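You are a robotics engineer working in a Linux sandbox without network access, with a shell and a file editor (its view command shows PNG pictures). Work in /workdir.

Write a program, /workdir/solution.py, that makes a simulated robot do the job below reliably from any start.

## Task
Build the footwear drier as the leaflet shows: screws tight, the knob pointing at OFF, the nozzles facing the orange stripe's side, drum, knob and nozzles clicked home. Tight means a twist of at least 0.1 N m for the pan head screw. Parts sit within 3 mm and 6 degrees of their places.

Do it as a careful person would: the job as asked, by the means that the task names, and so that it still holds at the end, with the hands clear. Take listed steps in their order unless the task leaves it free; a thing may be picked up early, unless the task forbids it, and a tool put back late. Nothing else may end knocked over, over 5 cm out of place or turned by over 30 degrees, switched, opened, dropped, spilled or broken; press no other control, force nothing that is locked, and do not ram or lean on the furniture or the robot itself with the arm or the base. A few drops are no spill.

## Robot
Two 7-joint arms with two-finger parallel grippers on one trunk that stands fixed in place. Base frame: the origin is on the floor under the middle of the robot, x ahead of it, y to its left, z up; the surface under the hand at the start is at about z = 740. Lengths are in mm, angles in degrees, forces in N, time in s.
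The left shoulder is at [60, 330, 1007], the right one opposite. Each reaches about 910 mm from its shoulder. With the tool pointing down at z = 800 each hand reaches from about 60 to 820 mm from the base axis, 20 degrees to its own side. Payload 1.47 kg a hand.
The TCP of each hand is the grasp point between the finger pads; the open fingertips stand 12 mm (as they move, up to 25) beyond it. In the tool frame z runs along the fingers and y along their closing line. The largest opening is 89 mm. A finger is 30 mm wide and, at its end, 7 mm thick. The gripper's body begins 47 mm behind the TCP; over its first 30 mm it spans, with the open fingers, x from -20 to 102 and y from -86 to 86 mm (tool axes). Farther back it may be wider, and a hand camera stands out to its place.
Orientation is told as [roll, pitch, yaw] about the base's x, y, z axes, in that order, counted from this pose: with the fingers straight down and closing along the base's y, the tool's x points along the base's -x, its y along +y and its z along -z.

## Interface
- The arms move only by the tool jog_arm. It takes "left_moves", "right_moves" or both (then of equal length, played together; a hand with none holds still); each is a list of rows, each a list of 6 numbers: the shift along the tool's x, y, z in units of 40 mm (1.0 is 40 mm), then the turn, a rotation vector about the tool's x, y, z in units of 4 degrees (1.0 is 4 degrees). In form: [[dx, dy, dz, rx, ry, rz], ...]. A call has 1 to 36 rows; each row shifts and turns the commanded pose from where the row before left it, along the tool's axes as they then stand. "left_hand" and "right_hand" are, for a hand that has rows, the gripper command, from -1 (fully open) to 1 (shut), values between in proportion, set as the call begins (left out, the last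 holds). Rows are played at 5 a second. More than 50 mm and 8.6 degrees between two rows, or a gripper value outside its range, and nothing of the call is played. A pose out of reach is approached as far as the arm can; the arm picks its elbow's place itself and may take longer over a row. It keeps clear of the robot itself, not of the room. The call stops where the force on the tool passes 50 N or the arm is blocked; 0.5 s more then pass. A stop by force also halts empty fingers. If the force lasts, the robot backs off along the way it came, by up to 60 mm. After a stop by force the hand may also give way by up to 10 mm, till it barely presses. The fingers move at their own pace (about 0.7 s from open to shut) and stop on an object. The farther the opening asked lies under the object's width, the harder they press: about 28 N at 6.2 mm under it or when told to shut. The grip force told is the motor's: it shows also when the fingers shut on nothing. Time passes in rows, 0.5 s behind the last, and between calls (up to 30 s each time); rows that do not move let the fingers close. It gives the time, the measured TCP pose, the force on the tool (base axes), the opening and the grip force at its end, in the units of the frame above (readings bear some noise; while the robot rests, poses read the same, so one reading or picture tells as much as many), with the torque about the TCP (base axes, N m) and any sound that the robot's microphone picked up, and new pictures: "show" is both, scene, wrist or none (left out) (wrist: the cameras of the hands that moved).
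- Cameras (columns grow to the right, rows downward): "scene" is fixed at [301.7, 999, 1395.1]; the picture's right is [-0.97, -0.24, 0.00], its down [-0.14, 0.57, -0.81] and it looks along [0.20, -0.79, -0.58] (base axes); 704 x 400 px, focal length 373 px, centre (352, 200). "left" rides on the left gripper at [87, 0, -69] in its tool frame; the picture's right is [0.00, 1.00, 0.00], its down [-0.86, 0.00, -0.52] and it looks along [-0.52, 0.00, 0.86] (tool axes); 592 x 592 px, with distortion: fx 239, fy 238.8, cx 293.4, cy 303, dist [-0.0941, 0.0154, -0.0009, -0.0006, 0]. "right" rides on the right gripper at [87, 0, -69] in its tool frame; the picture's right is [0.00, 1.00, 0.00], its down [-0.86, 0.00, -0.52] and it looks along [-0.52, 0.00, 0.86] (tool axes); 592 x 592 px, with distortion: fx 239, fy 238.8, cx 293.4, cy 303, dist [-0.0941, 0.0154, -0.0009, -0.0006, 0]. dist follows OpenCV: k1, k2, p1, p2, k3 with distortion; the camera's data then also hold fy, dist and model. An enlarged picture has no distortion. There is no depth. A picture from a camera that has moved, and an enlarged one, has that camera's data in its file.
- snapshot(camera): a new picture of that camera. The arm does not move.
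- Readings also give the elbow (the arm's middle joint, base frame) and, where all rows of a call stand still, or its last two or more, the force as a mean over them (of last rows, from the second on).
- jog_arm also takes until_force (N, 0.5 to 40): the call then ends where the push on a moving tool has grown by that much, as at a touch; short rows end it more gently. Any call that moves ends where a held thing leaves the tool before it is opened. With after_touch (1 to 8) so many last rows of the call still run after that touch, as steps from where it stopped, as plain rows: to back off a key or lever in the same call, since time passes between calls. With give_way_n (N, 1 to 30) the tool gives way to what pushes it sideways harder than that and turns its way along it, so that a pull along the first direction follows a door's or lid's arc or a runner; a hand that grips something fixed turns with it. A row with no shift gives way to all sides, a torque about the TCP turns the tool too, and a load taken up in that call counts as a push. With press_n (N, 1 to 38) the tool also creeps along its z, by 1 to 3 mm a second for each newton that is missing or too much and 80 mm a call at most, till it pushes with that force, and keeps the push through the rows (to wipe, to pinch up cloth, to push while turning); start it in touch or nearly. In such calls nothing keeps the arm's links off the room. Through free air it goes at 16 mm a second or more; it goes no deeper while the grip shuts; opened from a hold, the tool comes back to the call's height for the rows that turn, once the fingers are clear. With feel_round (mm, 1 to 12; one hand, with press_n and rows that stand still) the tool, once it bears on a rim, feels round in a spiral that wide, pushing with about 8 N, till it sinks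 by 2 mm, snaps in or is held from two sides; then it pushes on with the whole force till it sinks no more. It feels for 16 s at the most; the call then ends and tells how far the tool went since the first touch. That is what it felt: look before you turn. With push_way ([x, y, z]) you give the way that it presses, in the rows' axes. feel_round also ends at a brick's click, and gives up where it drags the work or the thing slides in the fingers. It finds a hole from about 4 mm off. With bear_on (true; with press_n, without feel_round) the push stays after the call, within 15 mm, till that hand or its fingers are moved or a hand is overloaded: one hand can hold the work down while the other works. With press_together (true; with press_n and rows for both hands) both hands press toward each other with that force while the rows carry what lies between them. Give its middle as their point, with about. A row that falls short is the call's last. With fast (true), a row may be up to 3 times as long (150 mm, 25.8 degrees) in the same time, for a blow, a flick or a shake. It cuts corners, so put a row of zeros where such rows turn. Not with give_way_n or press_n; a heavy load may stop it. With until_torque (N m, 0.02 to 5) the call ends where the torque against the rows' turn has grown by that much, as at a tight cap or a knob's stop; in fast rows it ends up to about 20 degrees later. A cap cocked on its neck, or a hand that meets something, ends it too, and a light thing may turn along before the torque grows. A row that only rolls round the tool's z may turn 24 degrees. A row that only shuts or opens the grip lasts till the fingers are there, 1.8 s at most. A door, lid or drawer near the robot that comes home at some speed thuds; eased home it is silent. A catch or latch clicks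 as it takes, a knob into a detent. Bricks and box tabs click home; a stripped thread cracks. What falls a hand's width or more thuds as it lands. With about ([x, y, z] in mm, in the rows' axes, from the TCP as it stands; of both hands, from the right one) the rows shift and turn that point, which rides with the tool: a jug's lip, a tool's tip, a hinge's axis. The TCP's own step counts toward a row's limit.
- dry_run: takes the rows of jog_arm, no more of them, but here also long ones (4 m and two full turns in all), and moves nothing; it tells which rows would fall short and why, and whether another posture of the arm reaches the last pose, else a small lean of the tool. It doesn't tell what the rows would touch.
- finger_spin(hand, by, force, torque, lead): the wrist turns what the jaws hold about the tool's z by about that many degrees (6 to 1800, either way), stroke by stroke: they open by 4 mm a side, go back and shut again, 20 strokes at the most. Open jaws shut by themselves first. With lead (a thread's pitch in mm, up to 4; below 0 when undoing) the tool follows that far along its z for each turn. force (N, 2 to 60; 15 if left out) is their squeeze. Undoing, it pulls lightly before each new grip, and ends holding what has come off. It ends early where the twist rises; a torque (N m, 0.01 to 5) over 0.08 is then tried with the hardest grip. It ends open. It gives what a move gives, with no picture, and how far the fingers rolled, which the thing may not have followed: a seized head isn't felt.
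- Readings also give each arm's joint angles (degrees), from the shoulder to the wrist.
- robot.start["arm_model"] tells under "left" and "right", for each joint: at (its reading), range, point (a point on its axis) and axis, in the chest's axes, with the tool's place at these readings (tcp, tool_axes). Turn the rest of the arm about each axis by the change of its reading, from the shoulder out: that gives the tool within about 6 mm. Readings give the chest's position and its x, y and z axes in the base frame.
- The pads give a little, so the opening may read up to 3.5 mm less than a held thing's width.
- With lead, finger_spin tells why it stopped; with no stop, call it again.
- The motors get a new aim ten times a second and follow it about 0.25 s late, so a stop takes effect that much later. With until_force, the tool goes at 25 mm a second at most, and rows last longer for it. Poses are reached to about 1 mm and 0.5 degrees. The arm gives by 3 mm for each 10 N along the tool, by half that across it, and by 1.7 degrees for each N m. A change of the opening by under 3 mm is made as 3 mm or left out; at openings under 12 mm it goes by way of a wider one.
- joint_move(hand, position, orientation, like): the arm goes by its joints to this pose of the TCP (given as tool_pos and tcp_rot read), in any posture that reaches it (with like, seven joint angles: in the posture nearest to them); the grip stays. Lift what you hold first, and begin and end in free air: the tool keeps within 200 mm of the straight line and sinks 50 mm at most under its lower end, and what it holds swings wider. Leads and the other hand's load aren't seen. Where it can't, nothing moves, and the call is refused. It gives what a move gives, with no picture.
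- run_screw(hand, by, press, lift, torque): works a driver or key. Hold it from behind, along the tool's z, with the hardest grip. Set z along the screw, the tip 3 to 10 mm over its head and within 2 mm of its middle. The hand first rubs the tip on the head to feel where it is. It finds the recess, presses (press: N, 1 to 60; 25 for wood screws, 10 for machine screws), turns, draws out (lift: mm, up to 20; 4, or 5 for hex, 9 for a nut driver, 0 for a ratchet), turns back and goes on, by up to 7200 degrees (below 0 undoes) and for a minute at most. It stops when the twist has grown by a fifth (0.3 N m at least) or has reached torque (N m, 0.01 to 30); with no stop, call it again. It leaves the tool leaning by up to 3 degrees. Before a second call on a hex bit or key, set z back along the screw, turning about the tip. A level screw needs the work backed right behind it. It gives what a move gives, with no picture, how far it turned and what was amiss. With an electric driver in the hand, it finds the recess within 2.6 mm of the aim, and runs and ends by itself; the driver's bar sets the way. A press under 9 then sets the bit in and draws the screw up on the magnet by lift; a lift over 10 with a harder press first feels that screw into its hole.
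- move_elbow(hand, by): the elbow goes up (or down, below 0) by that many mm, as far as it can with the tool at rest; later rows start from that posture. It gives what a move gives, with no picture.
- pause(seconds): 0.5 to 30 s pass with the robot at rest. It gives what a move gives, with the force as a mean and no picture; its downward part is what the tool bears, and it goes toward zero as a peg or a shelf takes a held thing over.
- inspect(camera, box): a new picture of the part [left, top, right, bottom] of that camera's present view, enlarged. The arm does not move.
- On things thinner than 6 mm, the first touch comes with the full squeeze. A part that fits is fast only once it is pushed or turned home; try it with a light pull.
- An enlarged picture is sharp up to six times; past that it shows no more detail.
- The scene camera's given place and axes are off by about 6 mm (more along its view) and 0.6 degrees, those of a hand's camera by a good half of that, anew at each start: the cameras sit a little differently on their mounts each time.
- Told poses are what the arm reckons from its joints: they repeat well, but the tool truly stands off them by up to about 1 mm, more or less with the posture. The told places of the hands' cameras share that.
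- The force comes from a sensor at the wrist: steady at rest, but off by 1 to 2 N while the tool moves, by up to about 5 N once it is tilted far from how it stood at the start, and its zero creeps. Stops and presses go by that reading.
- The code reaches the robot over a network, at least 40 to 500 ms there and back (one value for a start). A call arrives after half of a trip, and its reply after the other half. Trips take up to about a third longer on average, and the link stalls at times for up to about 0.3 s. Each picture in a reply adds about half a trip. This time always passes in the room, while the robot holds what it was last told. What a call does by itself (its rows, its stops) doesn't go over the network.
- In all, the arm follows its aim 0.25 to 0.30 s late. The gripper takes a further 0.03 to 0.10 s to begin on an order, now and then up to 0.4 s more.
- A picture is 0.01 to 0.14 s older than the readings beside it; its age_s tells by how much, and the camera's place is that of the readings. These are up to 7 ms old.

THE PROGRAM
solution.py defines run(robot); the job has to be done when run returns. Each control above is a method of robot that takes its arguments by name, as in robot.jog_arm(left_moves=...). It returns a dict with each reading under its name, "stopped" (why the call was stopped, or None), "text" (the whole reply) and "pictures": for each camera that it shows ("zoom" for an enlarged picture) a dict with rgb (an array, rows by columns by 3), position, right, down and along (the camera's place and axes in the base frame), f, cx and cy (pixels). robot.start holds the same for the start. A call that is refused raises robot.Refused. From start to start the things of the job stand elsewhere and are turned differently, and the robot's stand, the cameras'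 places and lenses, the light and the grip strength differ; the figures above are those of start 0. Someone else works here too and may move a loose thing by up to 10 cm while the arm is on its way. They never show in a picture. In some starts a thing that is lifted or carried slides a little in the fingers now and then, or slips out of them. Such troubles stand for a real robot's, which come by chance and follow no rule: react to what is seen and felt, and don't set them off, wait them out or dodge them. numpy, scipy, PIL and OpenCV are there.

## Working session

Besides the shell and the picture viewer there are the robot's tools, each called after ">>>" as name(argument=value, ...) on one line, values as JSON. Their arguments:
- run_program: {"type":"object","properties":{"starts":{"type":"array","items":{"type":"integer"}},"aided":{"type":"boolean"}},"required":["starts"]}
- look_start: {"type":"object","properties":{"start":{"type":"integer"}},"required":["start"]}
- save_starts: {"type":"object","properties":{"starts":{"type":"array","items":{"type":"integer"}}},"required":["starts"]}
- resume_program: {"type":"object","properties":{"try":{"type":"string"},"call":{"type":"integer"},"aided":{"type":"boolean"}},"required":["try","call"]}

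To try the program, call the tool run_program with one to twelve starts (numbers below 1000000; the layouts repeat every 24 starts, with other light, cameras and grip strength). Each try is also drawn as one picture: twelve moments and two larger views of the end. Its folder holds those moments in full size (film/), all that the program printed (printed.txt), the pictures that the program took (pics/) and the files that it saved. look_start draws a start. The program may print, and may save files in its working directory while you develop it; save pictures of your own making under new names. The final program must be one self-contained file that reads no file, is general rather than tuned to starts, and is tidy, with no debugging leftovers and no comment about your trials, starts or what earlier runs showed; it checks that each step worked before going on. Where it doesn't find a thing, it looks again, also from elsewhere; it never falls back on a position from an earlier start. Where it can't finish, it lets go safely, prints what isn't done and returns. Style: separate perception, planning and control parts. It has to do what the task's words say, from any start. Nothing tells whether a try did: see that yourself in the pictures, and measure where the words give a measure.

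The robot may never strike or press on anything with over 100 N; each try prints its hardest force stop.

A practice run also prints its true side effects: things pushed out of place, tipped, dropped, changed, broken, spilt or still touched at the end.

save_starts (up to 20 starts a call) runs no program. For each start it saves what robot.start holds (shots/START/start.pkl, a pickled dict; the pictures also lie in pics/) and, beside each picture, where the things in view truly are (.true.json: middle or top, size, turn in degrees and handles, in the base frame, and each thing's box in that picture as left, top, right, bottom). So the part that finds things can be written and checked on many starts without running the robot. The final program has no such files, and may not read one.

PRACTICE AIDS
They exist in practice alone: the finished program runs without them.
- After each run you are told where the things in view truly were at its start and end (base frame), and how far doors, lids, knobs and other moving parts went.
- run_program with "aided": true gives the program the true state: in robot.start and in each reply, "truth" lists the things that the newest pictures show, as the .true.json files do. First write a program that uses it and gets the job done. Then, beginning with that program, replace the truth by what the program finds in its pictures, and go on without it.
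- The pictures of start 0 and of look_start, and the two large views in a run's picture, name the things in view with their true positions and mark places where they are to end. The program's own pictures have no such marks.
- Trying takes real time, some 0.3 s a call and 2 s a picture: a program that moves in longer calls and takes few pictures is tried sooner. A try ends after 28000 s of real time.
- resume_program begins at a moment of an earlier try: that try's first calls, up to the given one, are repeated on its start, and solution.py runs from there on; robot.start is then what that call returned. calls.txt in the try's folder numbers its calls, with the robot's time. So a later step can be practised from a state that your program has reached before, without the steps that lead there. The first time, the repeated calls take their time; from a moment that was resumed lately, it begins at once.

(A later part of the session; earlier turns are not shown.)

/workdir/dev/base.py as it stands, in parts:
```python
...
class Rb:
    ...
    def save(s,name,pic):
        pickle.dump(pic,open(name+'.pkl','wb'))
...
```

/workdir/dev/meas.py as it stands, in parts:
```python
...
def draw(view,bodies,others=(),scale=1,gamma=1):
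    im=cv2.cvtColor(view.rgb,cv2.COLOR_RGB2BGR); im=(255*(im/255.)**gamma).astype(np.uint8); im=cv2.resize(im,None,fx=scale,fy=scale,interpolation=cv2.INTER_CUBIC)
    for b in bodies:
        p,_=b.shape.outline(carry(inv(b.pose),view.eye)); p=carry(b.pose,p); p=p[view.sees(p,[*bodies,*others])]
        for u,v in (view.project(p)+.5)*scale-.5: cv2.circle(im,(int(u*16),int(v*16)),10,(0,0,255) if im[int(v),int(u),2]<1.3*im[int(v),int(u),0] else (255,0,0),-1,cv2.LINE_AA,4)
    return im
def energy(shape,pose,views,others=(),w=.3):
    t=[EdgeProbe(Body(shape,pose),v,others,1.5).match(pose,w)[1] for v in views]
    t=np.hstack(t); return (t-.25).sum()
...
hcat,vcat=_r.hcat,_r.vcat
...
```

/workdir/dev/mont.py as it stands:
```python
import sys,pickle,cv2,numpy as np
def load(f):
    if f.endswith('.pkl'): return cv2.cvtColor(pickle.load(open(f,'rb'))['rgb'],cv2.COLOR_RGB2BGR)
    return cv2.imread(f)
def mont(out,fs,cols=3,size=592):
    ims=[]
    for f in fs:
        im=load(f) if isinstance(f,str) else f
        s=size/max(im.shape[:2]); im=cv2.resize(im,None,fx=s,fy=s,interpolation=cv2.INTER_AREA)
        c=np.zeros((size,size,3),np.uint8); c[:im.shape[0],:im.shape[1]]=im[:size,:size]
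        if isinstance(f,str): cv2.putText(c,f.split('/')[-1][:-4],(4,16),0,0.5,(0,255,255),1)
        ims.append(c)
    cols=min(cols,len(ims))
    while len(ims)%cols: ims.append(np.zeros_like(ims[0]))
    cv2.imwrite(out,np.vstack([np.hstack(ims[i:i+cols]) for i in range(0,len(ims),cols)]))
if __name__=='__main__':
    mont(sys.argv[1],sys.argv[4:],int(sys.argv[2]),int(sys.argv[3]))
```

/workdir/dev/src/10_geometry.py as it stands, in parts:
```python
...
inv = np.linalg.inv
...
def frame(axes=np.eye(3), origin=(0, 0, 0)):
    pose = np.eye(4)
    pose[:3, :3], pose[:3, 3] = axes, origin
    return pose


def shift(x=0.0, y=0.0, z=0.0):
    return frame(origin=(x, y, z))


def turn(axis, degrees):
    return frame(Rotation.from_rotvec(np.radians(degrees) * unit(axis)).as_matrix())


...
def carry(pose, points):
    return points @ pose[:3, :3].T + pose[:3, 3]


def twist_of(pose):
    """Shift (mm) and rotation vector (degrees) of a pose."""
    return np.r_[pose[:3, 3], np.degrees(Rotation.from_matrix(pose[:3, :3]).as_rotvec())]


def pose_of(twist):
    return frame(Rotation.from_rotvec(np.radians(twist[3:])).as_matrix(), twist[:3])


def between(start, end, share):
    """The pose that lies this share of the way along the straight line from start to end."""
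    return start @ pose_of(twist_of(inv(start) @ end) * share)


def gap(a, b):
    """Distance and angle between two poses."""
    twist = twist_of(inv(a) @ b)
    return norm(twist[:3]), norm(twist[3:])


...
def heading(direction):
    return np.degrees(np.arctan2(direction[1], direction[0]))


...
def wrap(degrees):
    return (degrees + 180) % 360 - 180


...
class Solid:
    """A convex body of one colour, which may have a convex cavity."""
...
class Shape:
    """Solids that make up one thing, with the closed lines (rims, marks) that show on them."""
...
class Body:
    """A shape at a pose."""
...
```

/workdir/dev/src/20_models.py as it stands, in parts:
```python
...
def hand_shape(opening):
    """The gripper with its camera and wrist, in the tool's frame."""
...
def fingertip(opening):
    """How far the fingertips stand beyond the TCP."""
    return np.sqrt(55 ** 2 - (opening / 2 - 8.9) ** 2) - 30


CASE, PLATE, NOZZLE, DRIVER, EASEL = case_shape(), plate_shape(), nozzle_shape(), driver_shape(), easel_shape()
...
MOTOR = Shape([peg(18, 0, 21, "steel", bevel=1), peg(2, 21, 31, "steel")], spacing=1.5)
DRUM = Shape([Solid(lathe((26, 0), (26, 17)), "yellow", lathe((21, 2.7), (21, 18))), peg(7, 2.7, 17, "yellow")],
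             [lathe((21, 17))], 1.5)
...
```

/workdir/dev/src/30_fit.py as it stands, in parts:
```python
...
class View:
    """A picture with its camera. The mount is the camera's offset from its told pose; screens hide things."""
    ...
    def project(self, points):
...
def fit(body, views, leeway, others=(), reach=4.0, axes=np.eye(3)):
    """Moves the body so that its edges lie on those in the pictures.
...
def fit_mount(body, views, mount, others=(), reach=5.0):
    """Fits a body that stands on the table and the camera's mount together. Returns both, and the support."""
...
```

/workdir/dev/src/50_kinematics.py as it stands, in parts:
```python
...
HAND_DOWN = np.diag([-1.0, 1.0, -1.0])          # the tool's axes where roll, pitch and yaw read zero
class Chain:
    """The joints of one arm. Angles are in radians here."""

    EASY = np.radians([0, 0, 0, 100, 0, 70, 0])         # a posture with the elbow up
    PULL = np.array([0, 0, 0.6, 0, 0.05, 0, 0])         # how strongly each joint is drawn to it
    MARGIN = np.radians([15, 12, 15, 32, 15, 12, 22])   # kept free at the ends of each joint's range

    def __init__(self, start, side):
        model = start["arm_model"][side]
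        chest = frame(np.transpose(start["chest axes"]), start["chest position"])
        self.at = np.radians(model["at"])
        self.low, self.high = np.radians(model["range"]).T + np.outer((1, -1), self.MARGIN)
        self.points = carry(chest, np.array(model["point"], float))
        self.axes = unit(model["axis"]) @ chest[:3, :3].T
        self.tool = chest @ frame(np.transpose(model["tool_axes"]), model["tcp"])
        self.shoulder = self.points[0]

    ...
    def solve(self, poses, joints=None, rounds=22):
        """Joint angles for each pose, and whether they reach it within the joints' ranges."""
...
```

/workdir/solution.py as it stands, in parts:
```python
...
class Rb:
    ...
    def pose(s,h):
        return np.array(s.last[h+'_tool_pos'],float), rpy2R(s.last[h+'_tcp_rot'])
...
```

```bash
cd /workdir && python3 - <<'EOF'
import re
p='dev/src/50_kinematics.py'; s=open(p).read()
s=s.replace("    MARGIN = np.radians([15, 12, 15, 32, 15, 12, 22])   # kept free at the ends of each joint's range\n",
"    MARGINS = np.radians([[15, 12, 15, 30, 15, 12, 22], [-15, -12, -15, -10, -15, -12, -22]])\n")
s=s.replace('np.radians(model["range"]).T + np.outer((1, -1), self.MARGIN)','np.radians(model["range"]).T + self.MARGINS')
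open(p,'w').write(s)
EOF
cat > dev/exp.py <<'EOF'
import pickle,time
def log(*a):
    with open('log.txt','a') as f: print(*a,file=f)
def r1(x,n=1): return np.round(np.asarray(x,float),n).tolist()
def down(x,y,z,yaw=180): return shift(x,y,z)@turn(Z,yaw)@frame(HAND_DOWN)
class XArm:
    def __init__(s,robot,side):
        s.r,s.side=robot,side; s.read(robot.start)
        s.chain=Chain(robot.start,side) if 'arm_model' in robot.start else Chain(pickle.load(open('/workdir/shots/0/start.pkl','rb')),side)
        s.mount=np.load('/workdir/dev/mount%s.npy'%side[0].upper()); s.n=0; s.cam=None
    def read(s,r,tag=None):
        s.last=r; h=s.side
        s.pose=frame(Rotation.from_euler('xyz',r[h+'_tcp_rot'],degrees=True).as_matrix()@HAND_DOWN,r[h+'_tool_pos'])
        s.open=r[h+'_opening']; s.q=np.radians(r[h+'_joint angles']); s.f=np.array(r.get(h+'_mean force',r[h+'_wrist_force']))
        if tag:
            extra={k:v for k,v in r.items() if not k.startswith(('left_','right_','chest','text','pictures','truth','time_s','stopped'))}
            log(f"{r['time_s']:.1f}",h[0],tag,r[h+'_tool_pos'],r[h+'_tcp_rot'],'F',r1(s.f),'T',r[h+'_ft_torque'],'o',s.open,r[h+'_grasp_force'],r['stopped'] or '',extra or '')
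        return r
    def jm(s,T,tag='jm'):
        q,ok=s.chain.solve([T]); rpy=Rotation.from_matrix(T[:3,:3]@HAND_DOWN).as_euler('xyz',degrees=True)
        if not ok[0]: log('ik bad',np.degrees(q).round())
        return s.read(s.r.joint_move(hand=s.side,position=r1(T[:3,3],2),orientation=r1(rpy,2),like=r1(np.degrees(q[0]))),tag)
    def go(s,*Ts,opening=None,rest=0,step=45,tag='go',**kw):
        rows=[];at=s.pose
        for T in Ts:
            d,a=gap(at,T); n=int(max(1,np.ceil(d/step),np.ceil(a/8))); prev=at
            for i in range(1,n+1):
                nx=between(at,T,i/n); t=twist_of(inv(prev)@nx); rows.append(r1(t/[40,40,40,4,4,4],5)); prev=nx
            at=T
        rows+=[[0.]*6]*rest
        while rows:
            a={s.side+'_moves':rows[:36]}; rows=rows[36:]
            if opening is not None: a[s.side+'_hand']=float(np.clip(1-opening/44.4,-1,1))
            s.read(s.r.jog_arm(**a,**kw),tag)
            if s.last['stopped']: break
        return s.last
    def grip(s,opening): return s.go(opening=opening,rest=1 if opening==0 else 3,tag='grip%g'%opening)
    def pause(s,t=.5): return s.read(s.r.pause(seconds=t),'pause')
    def snap(s,name=None):
        p=s.r.snapshot(camera=s.side)['pictures'][s.side]
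        if name: pickle.dump(dict(p,tool=s.pose,opening=s.open),open(name+'.pkl','wb'))
        s.cam=View(p,s.mount,s.screens()); return s.cam
    def screens(s):
        sh=hand_shape(s.open); sh.solids.pop(-2); return [Body(sh,s.pose)]
    def zoom(s,points=None,name=None,box=None):
        if box is None:
            px=s.cam.project(points); lo,hi=px.min(0)-12,px.max(0)+12; c=(lo+hi)/2; w=min(295,max((hi-lo).max()/2,50)); c=np.clip(c,w,591-w); box=[*(c-w),*(c+w)]
        p=s.r.inspect(camera=s.side,box=[int(b) for b in box])['pictures']['zoom']
        if name: pickle.dump(dict(p,tool=s.pose,opening=s.open),open(name+'.pkl','wb'))
        return View(p,s.mount,s.cam.screens)
    def locate(s,shape,pose,name,others=(),leeway=(3,3,.7,.01,.01,3)):
        vs=[s.snap(name+'_f'),s.zoom(carry(pose,shape.corners),name+'_z')]
        q,sup=fit(Body(shape,pose),vs,leeway,others); log('  locate',name,r1(twist_of(q)),round(sup,2)); return q
    def pick(s,shape,pose,G,width,name,fitit=True,others=(),clear=7,lift=110):
        """G: tool pose in part frame"""
        T=pose@G
        s.go(shift(z=max(0,1000-s.pose[2,3]))@s.pose); s.jm(shift(z=1000-T[2,3])@T)
        s.go(shift(z=70)@T,opening=min(89,width+2*clear),rest=3)
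        if fitit: pose=s.locate(shape,pose,name,others); T=pose@G
        s.go(shift(z=20)@T); s.go(T,until_force=8,rest=2,tag='desc'); s.grip(0)
        s.held=inv(s.pose)@pose; s.shape=shape
        s.go(shift(z=lift)@s.pose,rest=3,tag='lift')
    def over(s,goal,up):
        T=shift(z=up)@goal@inv(s.held)
        h=max(1000,T[2,3]+40)
        s.go(shift(z=max(0,h-s.pose[2,3]))@s.pose); s.jm(shift(z=h-T[2,3])@T); s.go(T,rest=3,tag='over')
    def aim(s,base,rel,up,name,others=()):
        """base: Body, rel: goal in base frame. returns goal"""
        load=Body(s.shape,s.pose@s.held)
        vs=[s.snap(name+'_f'),s.zoom(np.vstack([carry(load.pose,s.shape.corners),carry(base.pose@rel,s.shape.corners)]),name+'_z')]
        q,sup=fit(load,vs,[1,.3,1,.5,2,.5],axes=s.pose[:3,:3],reach=3)
        log('  held',name,r1(twist_of(inv(s.pose)@q@inv(s.held)),2),round(sup,2)); s.held=inv(s.pose)@q
        p,sup=fit(base,vs,[2,2,.7,.05,.05,1],[Body(s.shape,q),*others],reach=3)
        log('  base',name,r1(twist_of(p),2),round(sup,2)); base.pose=p
        goal=p@rel; s.go(shift(z=up)@goal@inv(s.held),rest=2,tag='aim'); s.err(goal); return goal
    def err(s,goal): log('  off goal',r1(twist_of(inv(goal)@s.pose@s.held),2))
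def top(tipz,width,yaw=0,at=(0,0)):
    return shift(*at,tipz+fingertip(width))@turn(Z,yaw)@frame(HAND_DOWN)
def toward(pose,G,period=180,want=180):
    """variant of the grip whose yaw lies nearest to want"""
    c=[turn(Z,0)@G@turn(Z,a) for a in np.arange(0,360,period)]
    return min(c,key=lambda g:abs(wrap(heading(-(pose@g)[:3,0])-want)))
def at(x,y,yaw,z=740): return shift(x,y,z)@turn(Z,yaw)
EOF
cat > dev/mkexp.sh <<'EOF'
#!/bin/bash
cd /workdir; cat dev/src/10_geometry.py dev/src/20_models.py dev/src/30_fit.py dev/src/50_kinematics.py dev/exp.py $1 > solution.py; python3 -m py_compile solution.py
EOF
chmod +x dev/mkexp.sh
cat > /tmp/e1.py <<'EOF'
def run(robot):
    import os; log(os.environ.get('OPENBLAS_NUM_THREADS'),os.environ.get('OMP_NUM_THREADS'))
    L,R=XArm(robot,'left'),XArm(robot,'right')
    L.jm(down(400,330,1080)); R.jm(down(300,-420,1080))
    for k,z in enumerate((1010,880)):
        L.go(down(650,440,1010),down(650,440,z),rest=2)
        for i,yaw in enumerate((180,270,180,90) if k==0 else (180,230,180,130)):
            L.go(down(650,440,z,yaw),rest=3); L.snap(f'cal{k}{i}_f'); L.zoom(carry(at(650,458,179),PLATE.corners),f'cal{k}{i}_z')
            if i==0:
                L.zoom(box=[110,320,260,470],name=f'fingl{k}'); L.zoom(box=[340,320,490,470],name=f'fingr{k}')
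        L.go(down(650,440,z,180))
    L.go(down(600,300,1000)); L.pause(); L.pause(); L.pause(1)
    for d in (.3,.3,.3,1,1,-2,5): L.go(shift(x=d)@L.pose,tag='dx%g'%d)
    L.pause()
    L.go(turn(Z,0)@L.pose@turn(X,1),tag='rx1'); L.go(L.pose@turn(Y,-1),tag='ry-1');L.pause()
    for o in (40,12,6,0):
        L.grip(o); L.snap(); L.zoom(box=[200,280,400,480],name=f'fing_o{o}')
    # case
    case=at(693.3,136.7,92.3)
    L.pick(CASE,case,toward(case,top(35,4,0,(0,83))),4,'case',lift=20); log(L.last['text'])
    L.snap('case_lift'); L.pause()
    L.go(shift(x=-10)@L.pose); L.go(shift(z=-30)@L.pose,until_force=6,tag='down'); log(L.last['text']); L.grip(20); L.go(shift(z=100)@L.pose,rest=3)
    case=L.locate(CASE,shift(x=-10)@case,'case2'); C=Body(CASE,case)
    # motor
    p=at(554.3,73.1,0); L.pick(MOTOR,p,top(10,36,180),36,'motor')
    rel=shift(0,12,8)@turn(Z,-92.3); L.over(case@rel,15); g=L.aim(C,rel,12,'motor_in')
    L.go(shift(z=-4)@g@inv(L.held),until_force=8,tag='ins'); L.err(g); L.pause(); L.grip(44); L.go(shift(z=80)@L.pose,rest=3)
    m=L.locate(MOTOR,g,'motor_done',[C],(1,1,2,.01,.01,.01))
    # drum
    p=at(403.5,201.7,0); L.pick(DRUM,p,top(3,52,180),52,'drum')
    rel=inv(C.pose)@m@shift(z=22); L.over(C.pose@rel,20); g=L.aim(C,rel,14,'drum_in',[Body(MOTOR,m)])
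    for f in (4,8,8,8):
        L.go(shift(z=-6)@g@inv(L.held),until_force=f,tag='ins'); L.err(g); log(L.last['text'][:300] if f==4 else '')
        L.pause()
    L.grip(60); L.go(shift(z=80)@L.pose,rest=3)
    L.locate(DRUM,g,'drum_done',[C],(1,1,3,.01,.01,.01))
EOF
dev/mkexp.sh /tmp/e1.py
```

```text
(no output)
```

>>> run_program(starts=[0])

```text
start 0: the program ran to its end; ended at 148 s after 126 calls; force stops 0; side effects: none; picture: runs/010_start0/film.png
truly, at the start (base frame, mm): drier case middle [693.0, 137.0, 769.0], turned 93.0 degrees; blower motor middle [554.0, 74.0, 755.0], turned -84.0 degrees; clockwork timer middle [407.0, 290.0, 771.0], turned 99.0 degrees; air filter middle [451.0, 46.0, 760.0], turned -29.0 degrees; heater block middle [532.0, 156.0, 760.0], turned 17.0 degrees; heater block middle [416.0, -130.0, 760.0], turned -77.0 degrees; socket plate middle [650.0, 458.0, 755.0], turned 179.0 degrees; scent pod middle [502.0, 382.0, 752.0], turned -112.0 degrees; long pipe middle [722.0, -224.0, 830.0], turned -88.0 degrees; long pipe middle [720.0, -160.0, 830.0], turned -88.0 degrees; short pipe middle [700.0, -347.0, 790.0], turned 9.0 degrees; short pipe middle [480.0, 195.0, 790.0], turned 31.0 degrees; blower drum middle [403.0, 202.0, 748.0], turned -160.0 degrees; pan head screw middle [512.0, 646.0, 744.0], turned 103.0 degrees; pan head screw middle [464.0, 589.0, 744.0], turned -103.0 degrees; timer knob middle [565.0, 260.0, 748.0], turned 122.0 degrees
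truly, at the end (base frame, mm): drier case middle [684.0, 136.0, 769.0], turned 92.0 degrees; blower motor middle [672.0, 136.0, 763.0], turned -81.0 degrees; clockwork timer middle [407.0, 290.0, 771.0], turned 99.0 degrees; air filter middle [451.0, 46.0, 760.0], turned -29.0 degrees; heater block middle [532.0, 156.0, 760.0], turned 17.0 degrees; heater block middle [416.0, -130.0, 760.0], turned -77.0 degrees; socket plate middle [650.0, 458.0, 755.0], turned 179.0 degrees; scent pod middle [502.0, 382.0, 752.0], turned -112.0 degrees; long pipe middle [722.0, -224.0, 830.0], turned -88.0 degrees; long pipe middle [720.0, -160.0, 830.0], turned -88.0 degrees; short pipe middle [700.0, -347.0, 790.0], turned 9.0 degrees; short pipe middle [480.0, 195.0, 790.0], turned 31.0 degrees; blower drum middle [672.0, 136.0, 780.0], turned -163.0 degrees; pan head screw middle [512.0, 646.0, 744.0], turned 103.0 degrees; pan head screw middle [464.0, 589.0, 744.0], turned -103.0 degrees; timer knob middle [565.0, 260.0, 748.0], turned 122.0 degrees
```

```bash
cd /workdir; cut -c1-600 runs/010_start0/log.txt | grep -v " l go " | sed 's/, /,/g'
```

```text
1 1
3.9 l jm [399.9,329.8,1080.1] [0.2,0.2,179.9] F [-0.3,-0.6,0.1] T [0.1,-0.06,0.0] o 88.8 0.1  
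7.2 r jm [299.9,-420.2,1079.6] [-0.2,-0.1,-180.0] F [-0.4,-0.1,0.1] T [0.01,-0.07,0.01] o 88.8 0.1  
46.6 l pause [600.2,299.9,1000.0] [0.2,0.0,-179.9] F [-0.1,0.1,-0.3] T [0.01,0.02,0.0] o 88.8 0.0  
47.8 l pause [600.2,299.9,1000.0] [0.2,0.0,-179.9] F [-0.1,0.1,-0.3] T [-0.01,0.02,0.0] o 88.8 0.1  
49.4 l pause [600.2,299.9,1000.0] [0.2,0.0,-179.9] F [-0.1,0.0,-0.3] T [0.0,-0.01,0.0] o 88.8 0.1  
50.3 l dx0.3 [600.2,299.9,1000.0] [0.2,0.0,-179.9] F [-0.2,0.0,-0.4] T [-0.01,-0.01,0.0] o 88.8 0.0  {"left joints allow a turn about the tool's z of": [180.0,-170.0]}
51.2 l dx0.3 [600.2,299.9,1000.0] [0.2,0.0,-179.9] F [-0.2,0.1,-0.3] T [-0.01,-0.02,0.0] o 88.8 0.1  {"left joints allow a turn about the tool's z of": [180.0,-170.0]}
52.1 l dx0.3 [601.4,300.1,1000.2] [0.2,0.0,-179.9] F [0.0,0.1,-0.3] T [-0.01,0.01,0.0] o 88.8 0.1  {"left joints allow a turn about the tool's z of": [180.0,-170.0]}
53.0 l dx1 [602.4,299.4,999.8] [0.2,0.0,-179.9] F [0.0,-0.3,0.0] T [0.04,0.0,0.0] o 88.8 0.1  {"left joints allow a turn about the tool's z of": [180.0,-170.0]}
53.9 l dx1 [603.5,299.6,1000.2] [0.2,0.0,-179.9] F [-0.3,-0.4,-0.2] T [0.06,-0.04,0.0] o 88.8 0.1  {"left joints allow a turn about the tool's z of": [180.0,-170.0]}
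54.8 l dx-2 [601.4,300.2,1000.1] [0.2,0.0,-179.9] F [-0.4,-0.2,-0.4] T [0.03,-0.04,0.0] o 88.8 0.0  {"left joints allow a turn about the tool's z of": [180.0,-170.0]}
55.6 l dx5 [605.8,300.2,1000.6] [0.2,0.0,-179.9] F [0.1,-0.2,-0.2] T [0.03,0.03,0.0] o 88.8 0.0  {"left joints allow a turn about the tool's z of": [180.0,-180.0]}
56.8 l pause [605.6,300.1,1000.3] [0.2,0.0,-179.9] F [0.1,-0.3,-0.2] T [0.05,0.02,0.0] o 88.8 0.0  
57.7 l rx1 [605.5,300.0,1000.1] [-0.8,-0.3,-179.9] F [0.1,-0.2,0.0] T [0.03,0.04,0.0] o 88.8 0.1  {"left joints allow a turn about the tool's z of": [180.0,-170.0]}
58.7 l ry-1 [605.9,299.5,999.8] [-0.9,-1.0,-179.9] F [-0.2,-0.1,-0.1] T [0.01,-0.02,-0.01] o 88.8 0.1  {"left joints allow a turn about the tool's z of": [180.0,-170.0]}
59.9 l pause [605.9,299.6,1000.0] [-0.9,-1.0,-179.9] F [-0.3,-0.2,0.1] T [0.03,-0.05,-0.01] o 88.8 0.1  
61.6 l grip40 [605.9,299.6,1000.0] [-0.9,-1.0,-179.9] F [-0.3,-0.2,0.0] T [0.03,-0.05,-0.01] o 40.5 0.0  {"left joints allow a turn about the tool's z of": [180.0,-170.0]}
63.8 l grip12 [605.8,299.6,1000.0] [-0.9,-1.0,-179.9] F [-0.3,-0.2,0.0] T [0.04,-0.01,-0.01] o 12.5 0.0  {"left joints allow a turn about the tool's z of": [180.0,-170.0]}
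65.8 l grip6 [605.9,299.6,1000.0] [-0.9,-1.0,-179.9] F [-0.3,-0.2,0.0] T [0.03,-0.03,-0.01] o 6.9 0.0  {"left joints allow a turn about the tool's z of": [180.0,-170.0]}
67.4 l grip0 [605.8,299.6,1000.0] [-0.9,-1.0,-179.9] F [-0.3,-0.2,0.0] T [0.02,-0.03,-0.01] o 0.0 22.9  {"left joints allow a turn about the tool's z of": [180.0,-170.0]}
71.0 l jm [610.3,132.9,999.8] [0.1,0.2,92.2] F [-0.1,0.1,0.0] T [-0.02,0.0,0.01] o 0.0 22.5  
  locate case [693.7,137.3,739.5,-0.0,0.0,92.2] 0.56
76.6 l desc [610.3,134.6,798.7] [-0.1,0.3,92.3] F [-0.0,-0.1,-0.2] T [0.02,0.02,0.0] o 18.1 0.1  {"left joints allow a turn about the tool's z of": [140.0,-270.0]}
77.7 l grip0 [610.2,134.5,798.8] [-0.1,0.3,92.4] F [-0.2,-0.0,-0.1] T [0.01,0.01,0.1] o 4.1 26.1  {"left joints allow a turn about the tool's z of": [140.0,-270.0]}
79.3 l lift [609.3,134.3,818.5] [0.2,-0.1,92.2] F [-0.4,-0.1,-6.2] T [-0.01,0.53,-0.01] o 4.1 26.6  {"left joints allow a turn about the tool's z of": [140.0,-270.0]}
time_s: 79.3
left_tool_pos: [609.3,134.3,818.5]
left_tcp_rot: [0.2,-0.1,92.2]
left_wrist_force: [0.0,0.0,-6.6]
left_mean force: [-0.35,-0.13,-6.24]
left_ft_torque: [-0.01,0.53,-0.01]
left_opening: 4.1
left_grasp_force: 26.6
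left_joint angles: [18.4,31.4,1.4,99.2,-0.9,49.6,-67.6]
left_elbow: [247.0,266.0,1230.0]
right_tool_pos: [300.4,-420.2,1080.1]
right_tcp_rot: [-0.2,-0.1,-179.8]
right_wrist_force: [-0.3,0.3,0.0]
right_mean force: [-0.45,0.26,-0.04]
right_ft_torque: [-0.04,-0.05,-0.01]
right_opening: 88.8
right_grasp_force: 0.0
right_joint angles: [-19.4,-43.3,-0.9,134.4,-0.4,89.1,-20.2]
right_elbow: [-94.0,-277.1,1256.0]
left joints allow a turn about the tool's z of: [140.0,-270.0]
chest position: [0.2,0.0,1007.1]
chest axes: [[1.0,0.0,-0.0002],[0.0,1.0,0.0],[0.0002,0.0,1.0]]
80.7 l pause [609.4,134.4,818.4] [0.2,0.0,92.3] F [-0.1,-0.0,-6.7] T [0.0,0.51,0.0] o 4.1 26.4  
83.8 l down [600.8,133.6,799.0] [-0.6,0.3,92.3] F [-1.2,0.5,-4.7] T [-0.12,0.23,0.02] o 4.1 26.0 stopped in row 1 (left hand): the force on the tool changed by as much as was asked; the commanded pose now lies on the row's line,as far along as the tool got {"left joints allow a turn about the tool's z of": [140.0,-280.0]}
time_s: 83.8
left_tool_pos: [600.8,133.6,799.0]
left_tcp_rot: [-0.6,0.3,92.3]
left_wrist_force: [-1.2,0.5,-4.7]
left_ft_torque: [-0.12,0.23,0.02]
left_opening: 4.1
left_grasp_force: 26.0
left_joint angles: [18.5,31.4,1.7,103.1,-1.2,44.8,-66.9]
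left_elbow: [247.1,265.8,1230.1]
right_tool_pos: [300.3,-420.2,1080.1]
right_tcp_rot: [-0.2,-0.1,-179.8]
right_wrist_force: [-0.8,0.1,-0.4]
right_ft_torque: [-0.01,-0.12,-0.01]
right_opening: 88.8
right_grasp_force: 0.0
right_joint angles: [-19.4,-43.3,-0.9,134.4,-0.4,89.1,-20.2]
right_elbow: [-94.0,-277.1,1256.0]
left joints allow a turn about the tool's z of: [140.0,-280.0]
chest position: [0.1,0.0,1007.1]
chest axes: [[1.0,0.0,-0.0001],[0.0,1.0,0.0],[0.0001,0.0,1.0]]
stopped in row 1 (left hand): the force on the tool changed by as much as was asked; the commanded pose now lies on the row's line,as far along as the tool got
85.3 l grip20 [600.9,133.6,799.0] [-0.2,0.4,92.3] F [-0.1,-0.2,-1.3] T [0.03,0.01,0.01] o 20.0 0.2  {"left joints allow a turn about the tool's z of": [140.0,-280.0]}
  locate case2 [684.5,136.1,738.7,-0.0,0.0,92.0] 0.58
91.6 l jm [553.5,72.7,1000.0] [0.0,0.1,179.8] F [-0.4,-0.2,-0.2] T [0.04,-0.06,0.0] o 20.0 0.1  
  locate motor [553.8,73.8,739.4,-0.0,0.0,-1.2] 0.76
97.2 l desc [553.7,73.3,772.5] [0.0,-0.3,179.0] F [-0.2,0.0,-0.5] T [0.02,-0.05,0.0] o 50.0 0.2  {"left joints allow a turn about the tool's z of": [240.0,-180.0]}
98.5 l grip0 [553.7,73.4,772.6] [0.0,-0.3,178.5] F [-0.3,0.0,-0.6] T [-0.01,-0.03,0.0] o 35.6 27.8  {"left joints allow a turn about the tool's z of": [240.0,-180.0]}
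100.4 l lift [553.6,73.4,883.3] [0.1,0.0,178.5] F [0.2,-0.0,-1.0] T [0.01,0.07,0.0] o 35.6 28.0  {"left joints allow a turn about the tool's z of": [240.0,-160.0]}
103.4 l jm [672.2,135.3,1000.2] [0.0,-0.3,179.4] F [0.0,-0.5,-1.3] T [0.06,0.0,0.01] o 35.6 27.7  
105.7 l over [673.0,135.6,794.5] [0.0,-0.2,179.4] F [0.2,-0.0,-1.4] T [-0.03,0.0,0.0] o 35.6 27.7  {"left joints allow a turn about the tool's z of": [210.0,-180.0]}
  held motor_in [0.41,0.89,-0.65,0.05,-1.29,-0.05] 0.76
  base motor_in [684.01,135.9,739.31,-0.01,-0.0,92.19] 0.47
107.5 l aim [670.8,135.9,791.9] [0.2,0.9,179.4] F [0.0,-0.3,-1.3] T [0.04,0.01,0.01] o 35.6 28.1  {"left joints allow a turn about the tool's z of": [220.0,-180.0]}
  off goal [-0.79,-0.13,12.09,-0.14,0.1,-0.17]
109.0 l ins [671.3,135.6,781.8] [0.0,0.8,179.5] F [-0.4,-0.2,0.0] T [0.05,0.02,0.01] o 35.6 28.0 stopped in row 1 (left hand): the force on the tool changed by as much as was asked; the commanded pose now lies on the row's line,as far along as the tool got {"left joints allow a turn about the tool's z of": [220.0,-180.0]}
  off goal [-0.35,-0.31,1.98,0.06,0.2,-0.07]
110.1 l pause [671.3,135.6,781.8] [0.0,0.8,179.5] F [-0.1,-0.3,-0.1] T [0.06,0.02,0.01] o 35.6 27.8  
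111.6 l grip44 [672.0,136.1,781.6] [0.0,0.8,179.5] F [0.1,-0.4,-0.4] T [0.04,0.01,0.0] o 44.8 0.0  {"left joints allow a turn about the tool's z of": [220.0,-180.0]}
  locate motor_done [671.8,135.3,747.5,-0.0,-0.0,-0.1] 0.74
117.7 l jm [403.5,202.2,1000.5] [0.0,-0.1,-179.9] F [-0.1,0.2,-0.1] T [-0.02,-0.03,0.0] o 44.8 0.1  
  locate drum [403.3,201.9,740.0,-0.0,0.0,0.7] 0.84
123.2 l desc [405.2,201.0,768.1] [0.5,1.1,-179.4] F [0.0,-0.2,3.7] T [0.01,-0.39,0.01] o 65.7 0.0  {"left joints allow a turn about the tool's z of": [200.0,-160.0]}
124.8 l grip0 [405.3,200.9,768.5] [0.3,0.8,-179.3] F [-0.1,0.1,4.9] T [-0.04,-0.44,0.03] o 50.8 27.7  {"left joints allow a turn about the tool's z of": [200.0,-160.0]}
126.7 l lift [404.7,201.7,875.6] [0.2,0.1,-179.4] F [-0.3,-0.0,-0.0] T [0.01,0.01,0.0] o 50.8 27.8  {"left joints allow a turn about the tool's z of": [200.0,-160.0]}
130.2 l jm [674.4,134.0,999.4] [0.3,0.8,-179.9] F [-0.2,-0.2,-0.7] T [0.04,-0.04,0.0] o 50.8 27.7  
132.6 l over [673.6,134.3,818.5] [0.2,0.7,179.6] F [-0.0,-0.1,-0.9] T [0.02,-0.04,0.0] o 50.8 27.5  {"left joints allow a turn about the tool's z of": [210.0,-180.0]}
  held drum_in [0.26,1.52,0.3,0.08,-1.11,0.01] 0.85
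  base drum_in [684.21,135.76,740.2,-0.04,-0.04,92.18] 0.54
134.4 l aim [673.2,134.9,812.9] [0.6,2.1,-179.9] F [-0.2,-0.1,-0.5] T [0.0,-0.05,0.0] o 50.8 28.0  {"left joints allow a turn about the tool's z of": [220.0,-180.0]}
  off goal [-0.43,-0.79,13.67,-0.21,-0.14,0.21]
135.9 l ins [673.9,135.7,805.1] [0.6,2.1,-179.9] F [0.2,0.1,-0.4] T [-0.02,0.03,0.0] o 50.8 27.6 stopped in row 1 (left hand): the force on the tool changed by as much as was asked; the commanded pose now lies on the row's line,as far along as the tool got {"left joints allow a turn about the tool's z of": [220.0,-180.0]}
  off goal [0.26,0.01,5.87,-0.21,-0.14,0.21]
time_s: 135.9
left_tool_pos: [673.9,135.7,805.1]
left_tcp_rot: [0.6,2.1,-179.9]
left_wrist_force: [0.2,0.1,-0.4]
left_ft_torque: [-0.02,0.03,0.0]
left_opening: 50.8
left_grasp_force: 27.6
left_joint angles: [16.4,42.4,1.5,83.7,-1.4,51.8,18.4]
left_elbow: [285.9,261.9,1187.9]
right_to
137.1 l pause [674.0,135.6,805.4] [0.6,2.1,-179.9] F [0.1,0.1,-0.5] T [-0.01,0.0,0.0] o 50.8 27.2  
138.5 l ins [674.2,135.5,799.9] [0.1,2.0,179.5] F [-0.7,0.5,1.2] T [-0.03,-0.05,0.0] o 50.8 27.2 stopped in row 1 (left hand): the force on the tool changed by as much as was asked; the commanded pose now lies on the row's line,as far along as the tool got {"left joints allow a turn about the tool's z of": [220.0,-180.0]}
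  off goal [0.5,0.08,0.67,0.29,-0.04,-0.37]

139.7 l pause [674.1,135.6,799.9] [0.1,2.0,179.5] F [-0.7,0.4,0.6] T [-0.02,-0.03,0.0] o 50.8 27.4  
140.9 l ins [673.9,135.8,799.7] [0.7,2.5,-180.0] F [-0.4,-0.2,0.2] T [0.05,-0.02,0.01] o 50.8 27.1 stopped in row 1 (left hand): the force on the tool changed by as much as was asked; the commanded pose now lies on the row's line,as far along as the tool got {"left joints allow a turn about the tool's z of": [220.0,-180.0]}
  off goal [0.45,0.07,0.46,-0.31,-0.54,0.11]

142.0 l pause [674.1,135.8,799.8] [0.3,1.9,-180.0] F [-0.1,-0.2,0.1] T [0.03,-0.01,0.0] o 50.8 27.5  
143.3 l ins [673.9,135.5,799.7] [0.4,2.3,179.8] F [-0.8,0.1,0.4] T [0.03,-0.04,0.0] o 50.8 27.3 stopped in row 1 (left hand): the force on the tool changed by as much as was asked; the commanded pose now lies on the row's line,as far along as the tool got {"left joints allow a turn about the tool's z of": [220.0,-180.0]}
  off goal [0.35,-0.08,0.46,-0.01,-0.34,-0.08]

144.4 l pause [673.7,136.0,799.8] [0.4,2.3,179.8] F [-0.4,-0.2,-0.1] T [0.02,-0.03,0.0] o 50.8 27.3  
146.0 l grip60 [673.7,136.1,799.8] [0.5,1.8,179.8] F [-0.1,-0.0,-0.2] T [0.01,0.02,0.0] o 59.6 0.0  {"left joints allow a turn about the tool's z of": [220.0,-180.0]}
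  locate drum_done [672.7,135.8,771.7,-0.0,-0.1,-0.1] 0.82
```

```bash
cd /workdir && tail -4 runs/010_start0/calls.txt; cat > /tmp/m8.py <<'EOF'
import os; os.environ['OPENBLAS_NUM_THREADS']='1'
exec(open('/workdir/dev/meas.py').read())
exec(open('/workdir/dev/src/20_models.py').read())
d='/workdir/runs/010_start0/'
mL=np.load('/workdir/dev/mountL.npy')
ld=lambda n:pickle.load(open(d+n+'.pkl','rb'))
def VV(n,m):
    p=ld(n); sh=hand_shape(p['opening']); sh.solids.pop(-2); return View(p,m,[Body(sh,p['tool'])])
names=[f'cal{k}{i}' for k in (0,1) for i in range(4)]
T=np.array([twist_of(inv(ld(n+'_f')['tool'])@VV(n+'_f',mL).told) for n in names]); print(T.round(2)); print(T.mean(0))
vs=[VV(n+s,mL) for n in names for s in('_f','_z')]
p,m,s=fit_mount(Body(PLATE,shift(650.9,456.9,740.2)@turn(Z,178.8)),vs,mL); print(twist_of(p).round(2),twist_of(m).round(2),s)
for v in vs[::2]:
    q,s=fit(Body(PLATE,p),[v],[2,2,2,.3,.3,.5]); print(twist_of(q@inv(p)@shift(*p[:3,3]))[:3].round(2)-p[:3,3].round(2),twist_of(inv(p)@q)[3:].round(2),round(s,2))
np.save('/workdir/dev/mountL.npy',m)
CAM=pose_of(T.mean(0))
ims=[]
for n in ('fingl0','fingr0','fing_o12'):
    v=View(ld(n),m); P=ld(n); H=hand_shape(P['opening']); F=Shape(H.solids[:2]+H.solids[4:6],spacing=1.)
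    ims.append(draw(v,[Body(F,v.told@inv(CAM) if 0 else P['tool'])],gamma=.5))
cv2.imwrite('/tmp/o.png',hcat(ims))
EOF
python3 /tmp/m8.py
```

```text
123 146.0 s jog_arm
124 147.6 s jog_arm
125 147.8 s snapshot
126 148.0 s inspect
[[ 8.716e+01  5.000e-01 -6.981e+01 -2.444e+01 -2.443e+01  8.767e+01]
 [ 8.656e+01  3.700e-01 -6.980e+01 -2.446e+01 -2.455e+01  8.760e+01]
 [ 8.718e+01  1.700e-01 -6.945e+01 -2.454e+01 -2.436e+01  8.762e+01]
 [ 8.698e+01 -6.500e-01 -6.985e+01 -2.438e+01 -2.439e+01  8.763e+01]
 [ 8.719e+01  2.000e-01 -6.959e+01 -2.447e+01 -2.439e+01  8.763e+01]
 [ 8.688e+01  2.200e-01 -6.940e+01 -2.448e+01 -2.447e+01  8.765e+01]
 [ 8.718e+01 -2.000e-02 -6.975e+01 -2.451e+01 -2.436e+01  8.760e+01]
 [ 8.731e+01 -1.900e-01 -6.970e+01 -2.437e+01 -2.432e+01  8.765e+01]]
[ 8.70531711e+01  7.60897560e-02 -6.96708015e+01 -2.44560994e+01
 -2.44086212e+01  8.76321653e+01]
[650.88 457.05 740.16   0.     0.   178.5 ] [-4.87 -0.14 -1.11 -0.25  0.03  0.03] 0.7743312767908551
[ 0.09  0.19 -0.51] [ 0.18 -0.05 -0.01] 0.8
[-0.39  0.32 -0.3 ] [-0.19 -0.15 -0.  ] 0.8
[ 0.06  0.23 -0.8 ] [ 0.14 -0.09  0.03] 0.81
[ 0.18 -0.02 -0.35] [ 0.26  0.15 -0.  ] 0.83
[ 0.17  0.19 -0.13] [ 0.19 -0.02 -0.01] 0.8
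[-0.01  0.   -0.21] [-0.1  -0.11 -0.04] 0.8
[0.06 0.23 0.1 ] [ 0.19 -0.02 -0.  ] 0.8
[ 0.26 -0.05  0.01] [0.21 0.   0.02] 0.81
```

View /tmp/o.png

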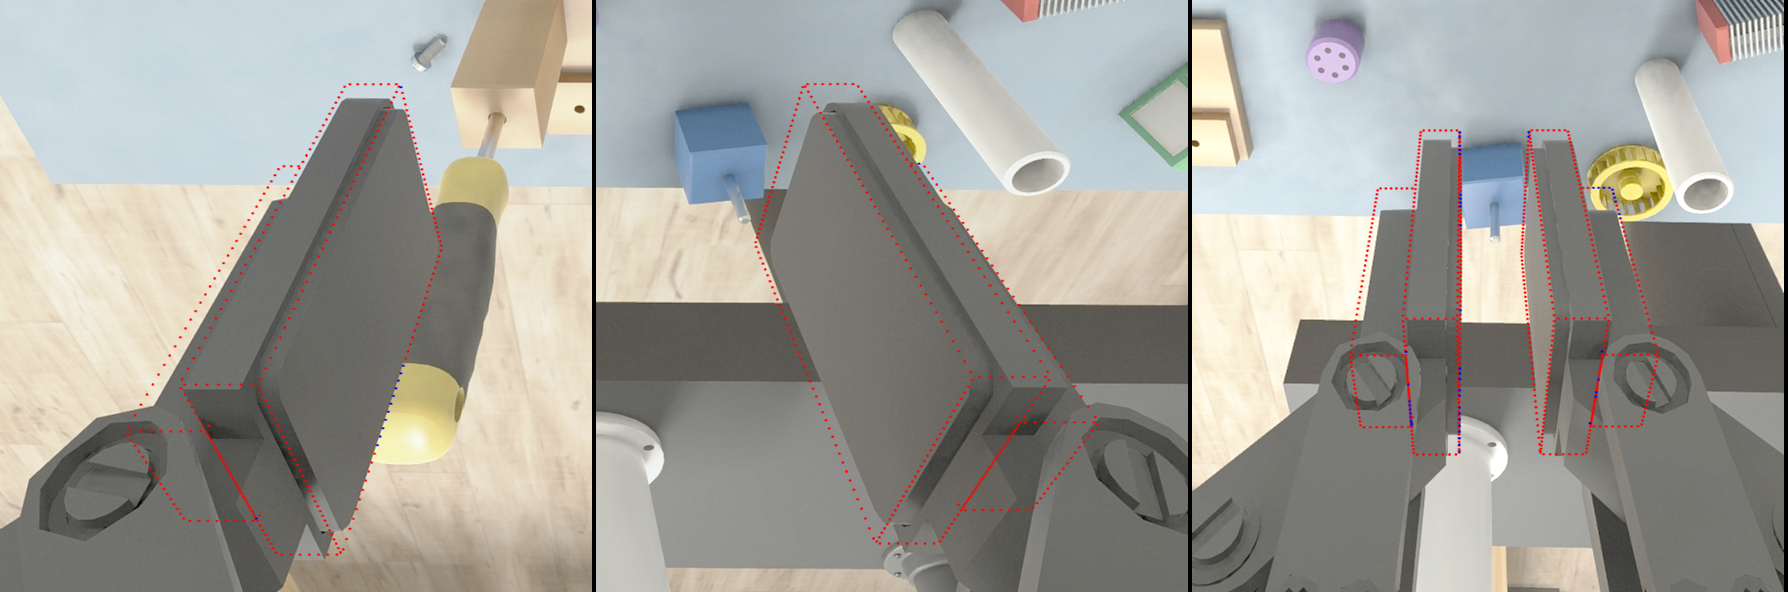

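```bash
cd /workdir && cat > /tmp/m9.py <<'EOF'
import os; os.environ['OPENBLAS_NUM_THREADS']='1'
exec(open('/workdir/dev/meas.py').read())
exec(open('/workdir/dev/src/20_models.py').read())
d='/workdir/runs/010_start0/'
m=np.load('/workdir/dev/mountL.npy')
ld=lambda n:pickle.load(open(d+n+'.pkl','rb'))
CAM=frame(Rotation.from_rotvec(np.radians([-24.456,-24.409,87.632])).as_matrix(),[87.05,0,-69.6]); print(CAM.round(4))
def box(xs, ys, zs): return np.array(list(itertools.product(xs, ys, zs)), float)
def build(P,o,tip=None):
    h=o/2; t=P['t%d'%round(o)]
    S=[];L=[]
    for s in (1,-1):
        S.append(Solid(box((-P['w'],P['w']),(s*(h+P['y0']),s*(h+P['y1'])),(t-P['l'],t))))
        pad=np.array([(x*(P['pw']-a),0,z) for x in(-1,1) for a,z in ((0,t-P['pt']-1.5),(1.5,t-P['pt']),(0,t-P['pl']+1.5),(1.5,t-P['pl']))])
        S.append(Solid(np.vstack([pad+(0,s*(h+P['p0']),0),pad+(0,s*(h+P['y0']),0)]),sharp=False))
        S.append(Solid(box((-P['rw'],P['rw']),(s*(h+P['y1']),s*(h+P['ry'])),(t-P['l'],t-P['rt'])),sharp=False))
    return Shape(S,spacing=1.)
data=[]
for n in ('fingl0','fingr0','fingl1','fingr1','fing_o40','fing_o12','fing_o6'):
    p=ld(n); v=View(p,m); data.append((v,v.told@inv(CAM),p['opening']))
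print([x[2] for x in data])
P=dict(w=15,y0=1.3,y1=6.8,l=38.5,pw=14.5,pt=.7,pl=37.5,p0=0,rw=7,ry=13,rt=9,t89=11,t40=23,t12=24,t7=24)
dy=0
def E(Q,dy,w):
    c={}
    for v,T,o in data: c.setdefault(o,None)
    c={o:build(Q,o) for o in c}
    return sum(energy(c[o],T@shift(y=dy),[v],w=w) for v,T,o in data)
for it,(w,st) in enumerate(((.5,(-1,-.5,.5,1)),(.3,(-.6,-.3,.3,.6)),(.2,(-.3,-.15,.15,.3)),(.15,(-.2,-.1,.1,.2)))):
    dy=max([dy+s/2 for s in (0,*st)],key=lambda y:E(P,y,w))
    for k in P:
        P[k]=round(max([P[k]+s for s in (0,*st) if k!='p0' or P[k]+s<P['y0']-.2],key=lambda x:E({**P,k:x},dy,w)),2)
    print(P,dy,E(P,dy,w),flush=True)
cv2.imwrite('/tmp/o.png',hcat([draw(v,[Body(build(P,o),T@shift(y=dy))],gamma=.5) for v,T,o in (data[0],data[1],data[5])]))
EOF
time python3 /tmp/m9.py
```

```text
[[-9.000e-04 -8.556e-01 -5.176e-01  8.705e+01]
 [ 1.000e+00 -1.100e-03  2.000e-04  0.000e+00]
 [-8.000e-04 -5.176e-01  8.556e-01 -6.960e+01]
 [ 0.000e+00  0.000e+00  0.000e+00  1.000e+00]]
[88.8, 88.8, 88.8, 88.8, 40.5, 12.5, 6.9]
{'w': 16, 'y0': 0.3, 'y1': 6.8, 'l': 39.5, 'pw': 14.5, 'pt': 0.7, 'pl': 38.0, 'p0': 0, 'rw': 8, 'ry': 14, 'rt': 8, 't89': 10.5, 't40': 23, 't12': 24, 't7': 24} 0.25 1659.8359094690568Traceback (most recent call last):
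  File "/tmp/m9.py", line 32, in <module>
    P[k]=round(max([P[k]+s for s in (0,*st) if k!='p0' or P[k]+s<P['y0']-.2],key=lambda x:E({**P,k:x},dy,w)),2)
               ~~~^^^^^^^^^^^^^^^^^^^^^^^^^^^^^^^^^^^^^^^^^^^^^^^^^^^^^^^^^^^^^^^^^^^^^^^^^^^^^^^^^^^^^^^^^^
  File "/tmp/m9.py", line 32, in <lambda>
    P[k]=round(max([P[k]+s for s in (0,*st) if k!='p0' or P[k]+s<P['y0']-.2],key=lambda x:E({**P,k:x},dy,w)),2)
                                                                                          ~^^^^^^^^^^^^^^^^
  File "/tmp/m9.py", line 27, in E
    c={o:build(Q,o) for o in c}
         ~~~~~^^^^^
  File "/tmp/m9.py", line 15, in build
    S.append(Solid(np.vstack([pad+(0,s*(h+P['p0']),0),pad+(0,s*(h+P['y0']),0)]),sharp=False))
             ~~~~~^^^^^^^^^^^^^^^^^^^^^^^^^^^^^^^^^^^^^^^^^^^^^^^^^^^^^^^^^^^^^^^^^^^^^^^^^^
  File "<string>", line 127, in __init__
  File "scipy/spatial/_qhull.pyx", line 2492, in scipy.spatial._qhull.ConvexHull.__init__
  File "scipy/spatial/_qhull.pyx", line 356, in scipy.spatial._qhull._Qhull.__init__
scipy.spatial._qhull.QhullError: QH6154 Qhull precision error: Initial simplex is flat (facet 1 is coplanar with the interior point)

While executing:  | qhull i Qt
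Options selected for Qhull 2020.2.r 2020/08/31:
  run-id 877423331  incidence  Qtriangulate  _pre-merge  _zero-centrum
  _max-width 37  Error-roundoff 6.2e-14  _one-merge 4.3e-13
  _near-inside 2.2e-12  Visible-distance 1.2e-13  U-max-coplanar 1.2e-13
  Width-outside 2.5e-13  _wide-facet 7.4e-13  _maxoutside 4.9e-13

The input to qhull appears to be less than 3 dimensional, or a
computation has overflowed.

Qhull could not construct a clearly convex simplex from points:
- p1(v4):   -13    44   9.8
- p3(v3):   -13    44   -28
- p4(v2):    14    44   8.3
- p0(v1):   -14    44   8.3

The center point is coplanar with a facet, or a vertex is coplanar
with a neighboring facet.  The maximum round off error for
computing distances is 6.2e-14.  The center point, facets and distances
to the center point are as follows:

center point     -6.5     44.4   -0.275

facet p3 p4 p0 distance=    0
facet p1 p4 p0 distance=    0
facet p1 p3 p0 distance=    0
facet p1 p3 p4 distance=    0

These points either have a maximum or minimum x-coordinate, or
they maximize the determinant for k coordinates.  Trial points
are first selected from points that maximize a coordinate.

The min and max coordinates for each dimension are:
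  0:     -14.5      14.5  difference=   29
  1:      44.4      44.4  difference=    0
  2:     -27.5       9.8  difference= 37.3

If the input should be full dimensional, you have several options that
may determine an initial simplex:
  - use 'QJ'  to joggle the input and make it full dimensional
  - use 'QbB' to scale the points to the unit cube
  - use 'QR0' to randomly rotate the input for different maximum points
  - use 'Qs'  to search all points for the initial simplex
  - use 'En'  to specify a maximum roundoff error less than 6.2e-14.
  - trace execution with 'T3' to see the determinant for each point.

If the input is lower dimensional:
  - use 'QJ' to joggle the input and make it full dimensional
  - use 'Qbk:0Bk:0' to delete coordinate k from the input.  You should
    pick the coordinate with the least range.  The hull will have the
    correct topology.
  - determine the flat containing the points, rotate the points
    into a coordinate plane, and delete the other coordinates.
  - add one or more points to make the input full dimensional.


real	0m17.852s
user	0m17.743s
sys	0m0.096s
```

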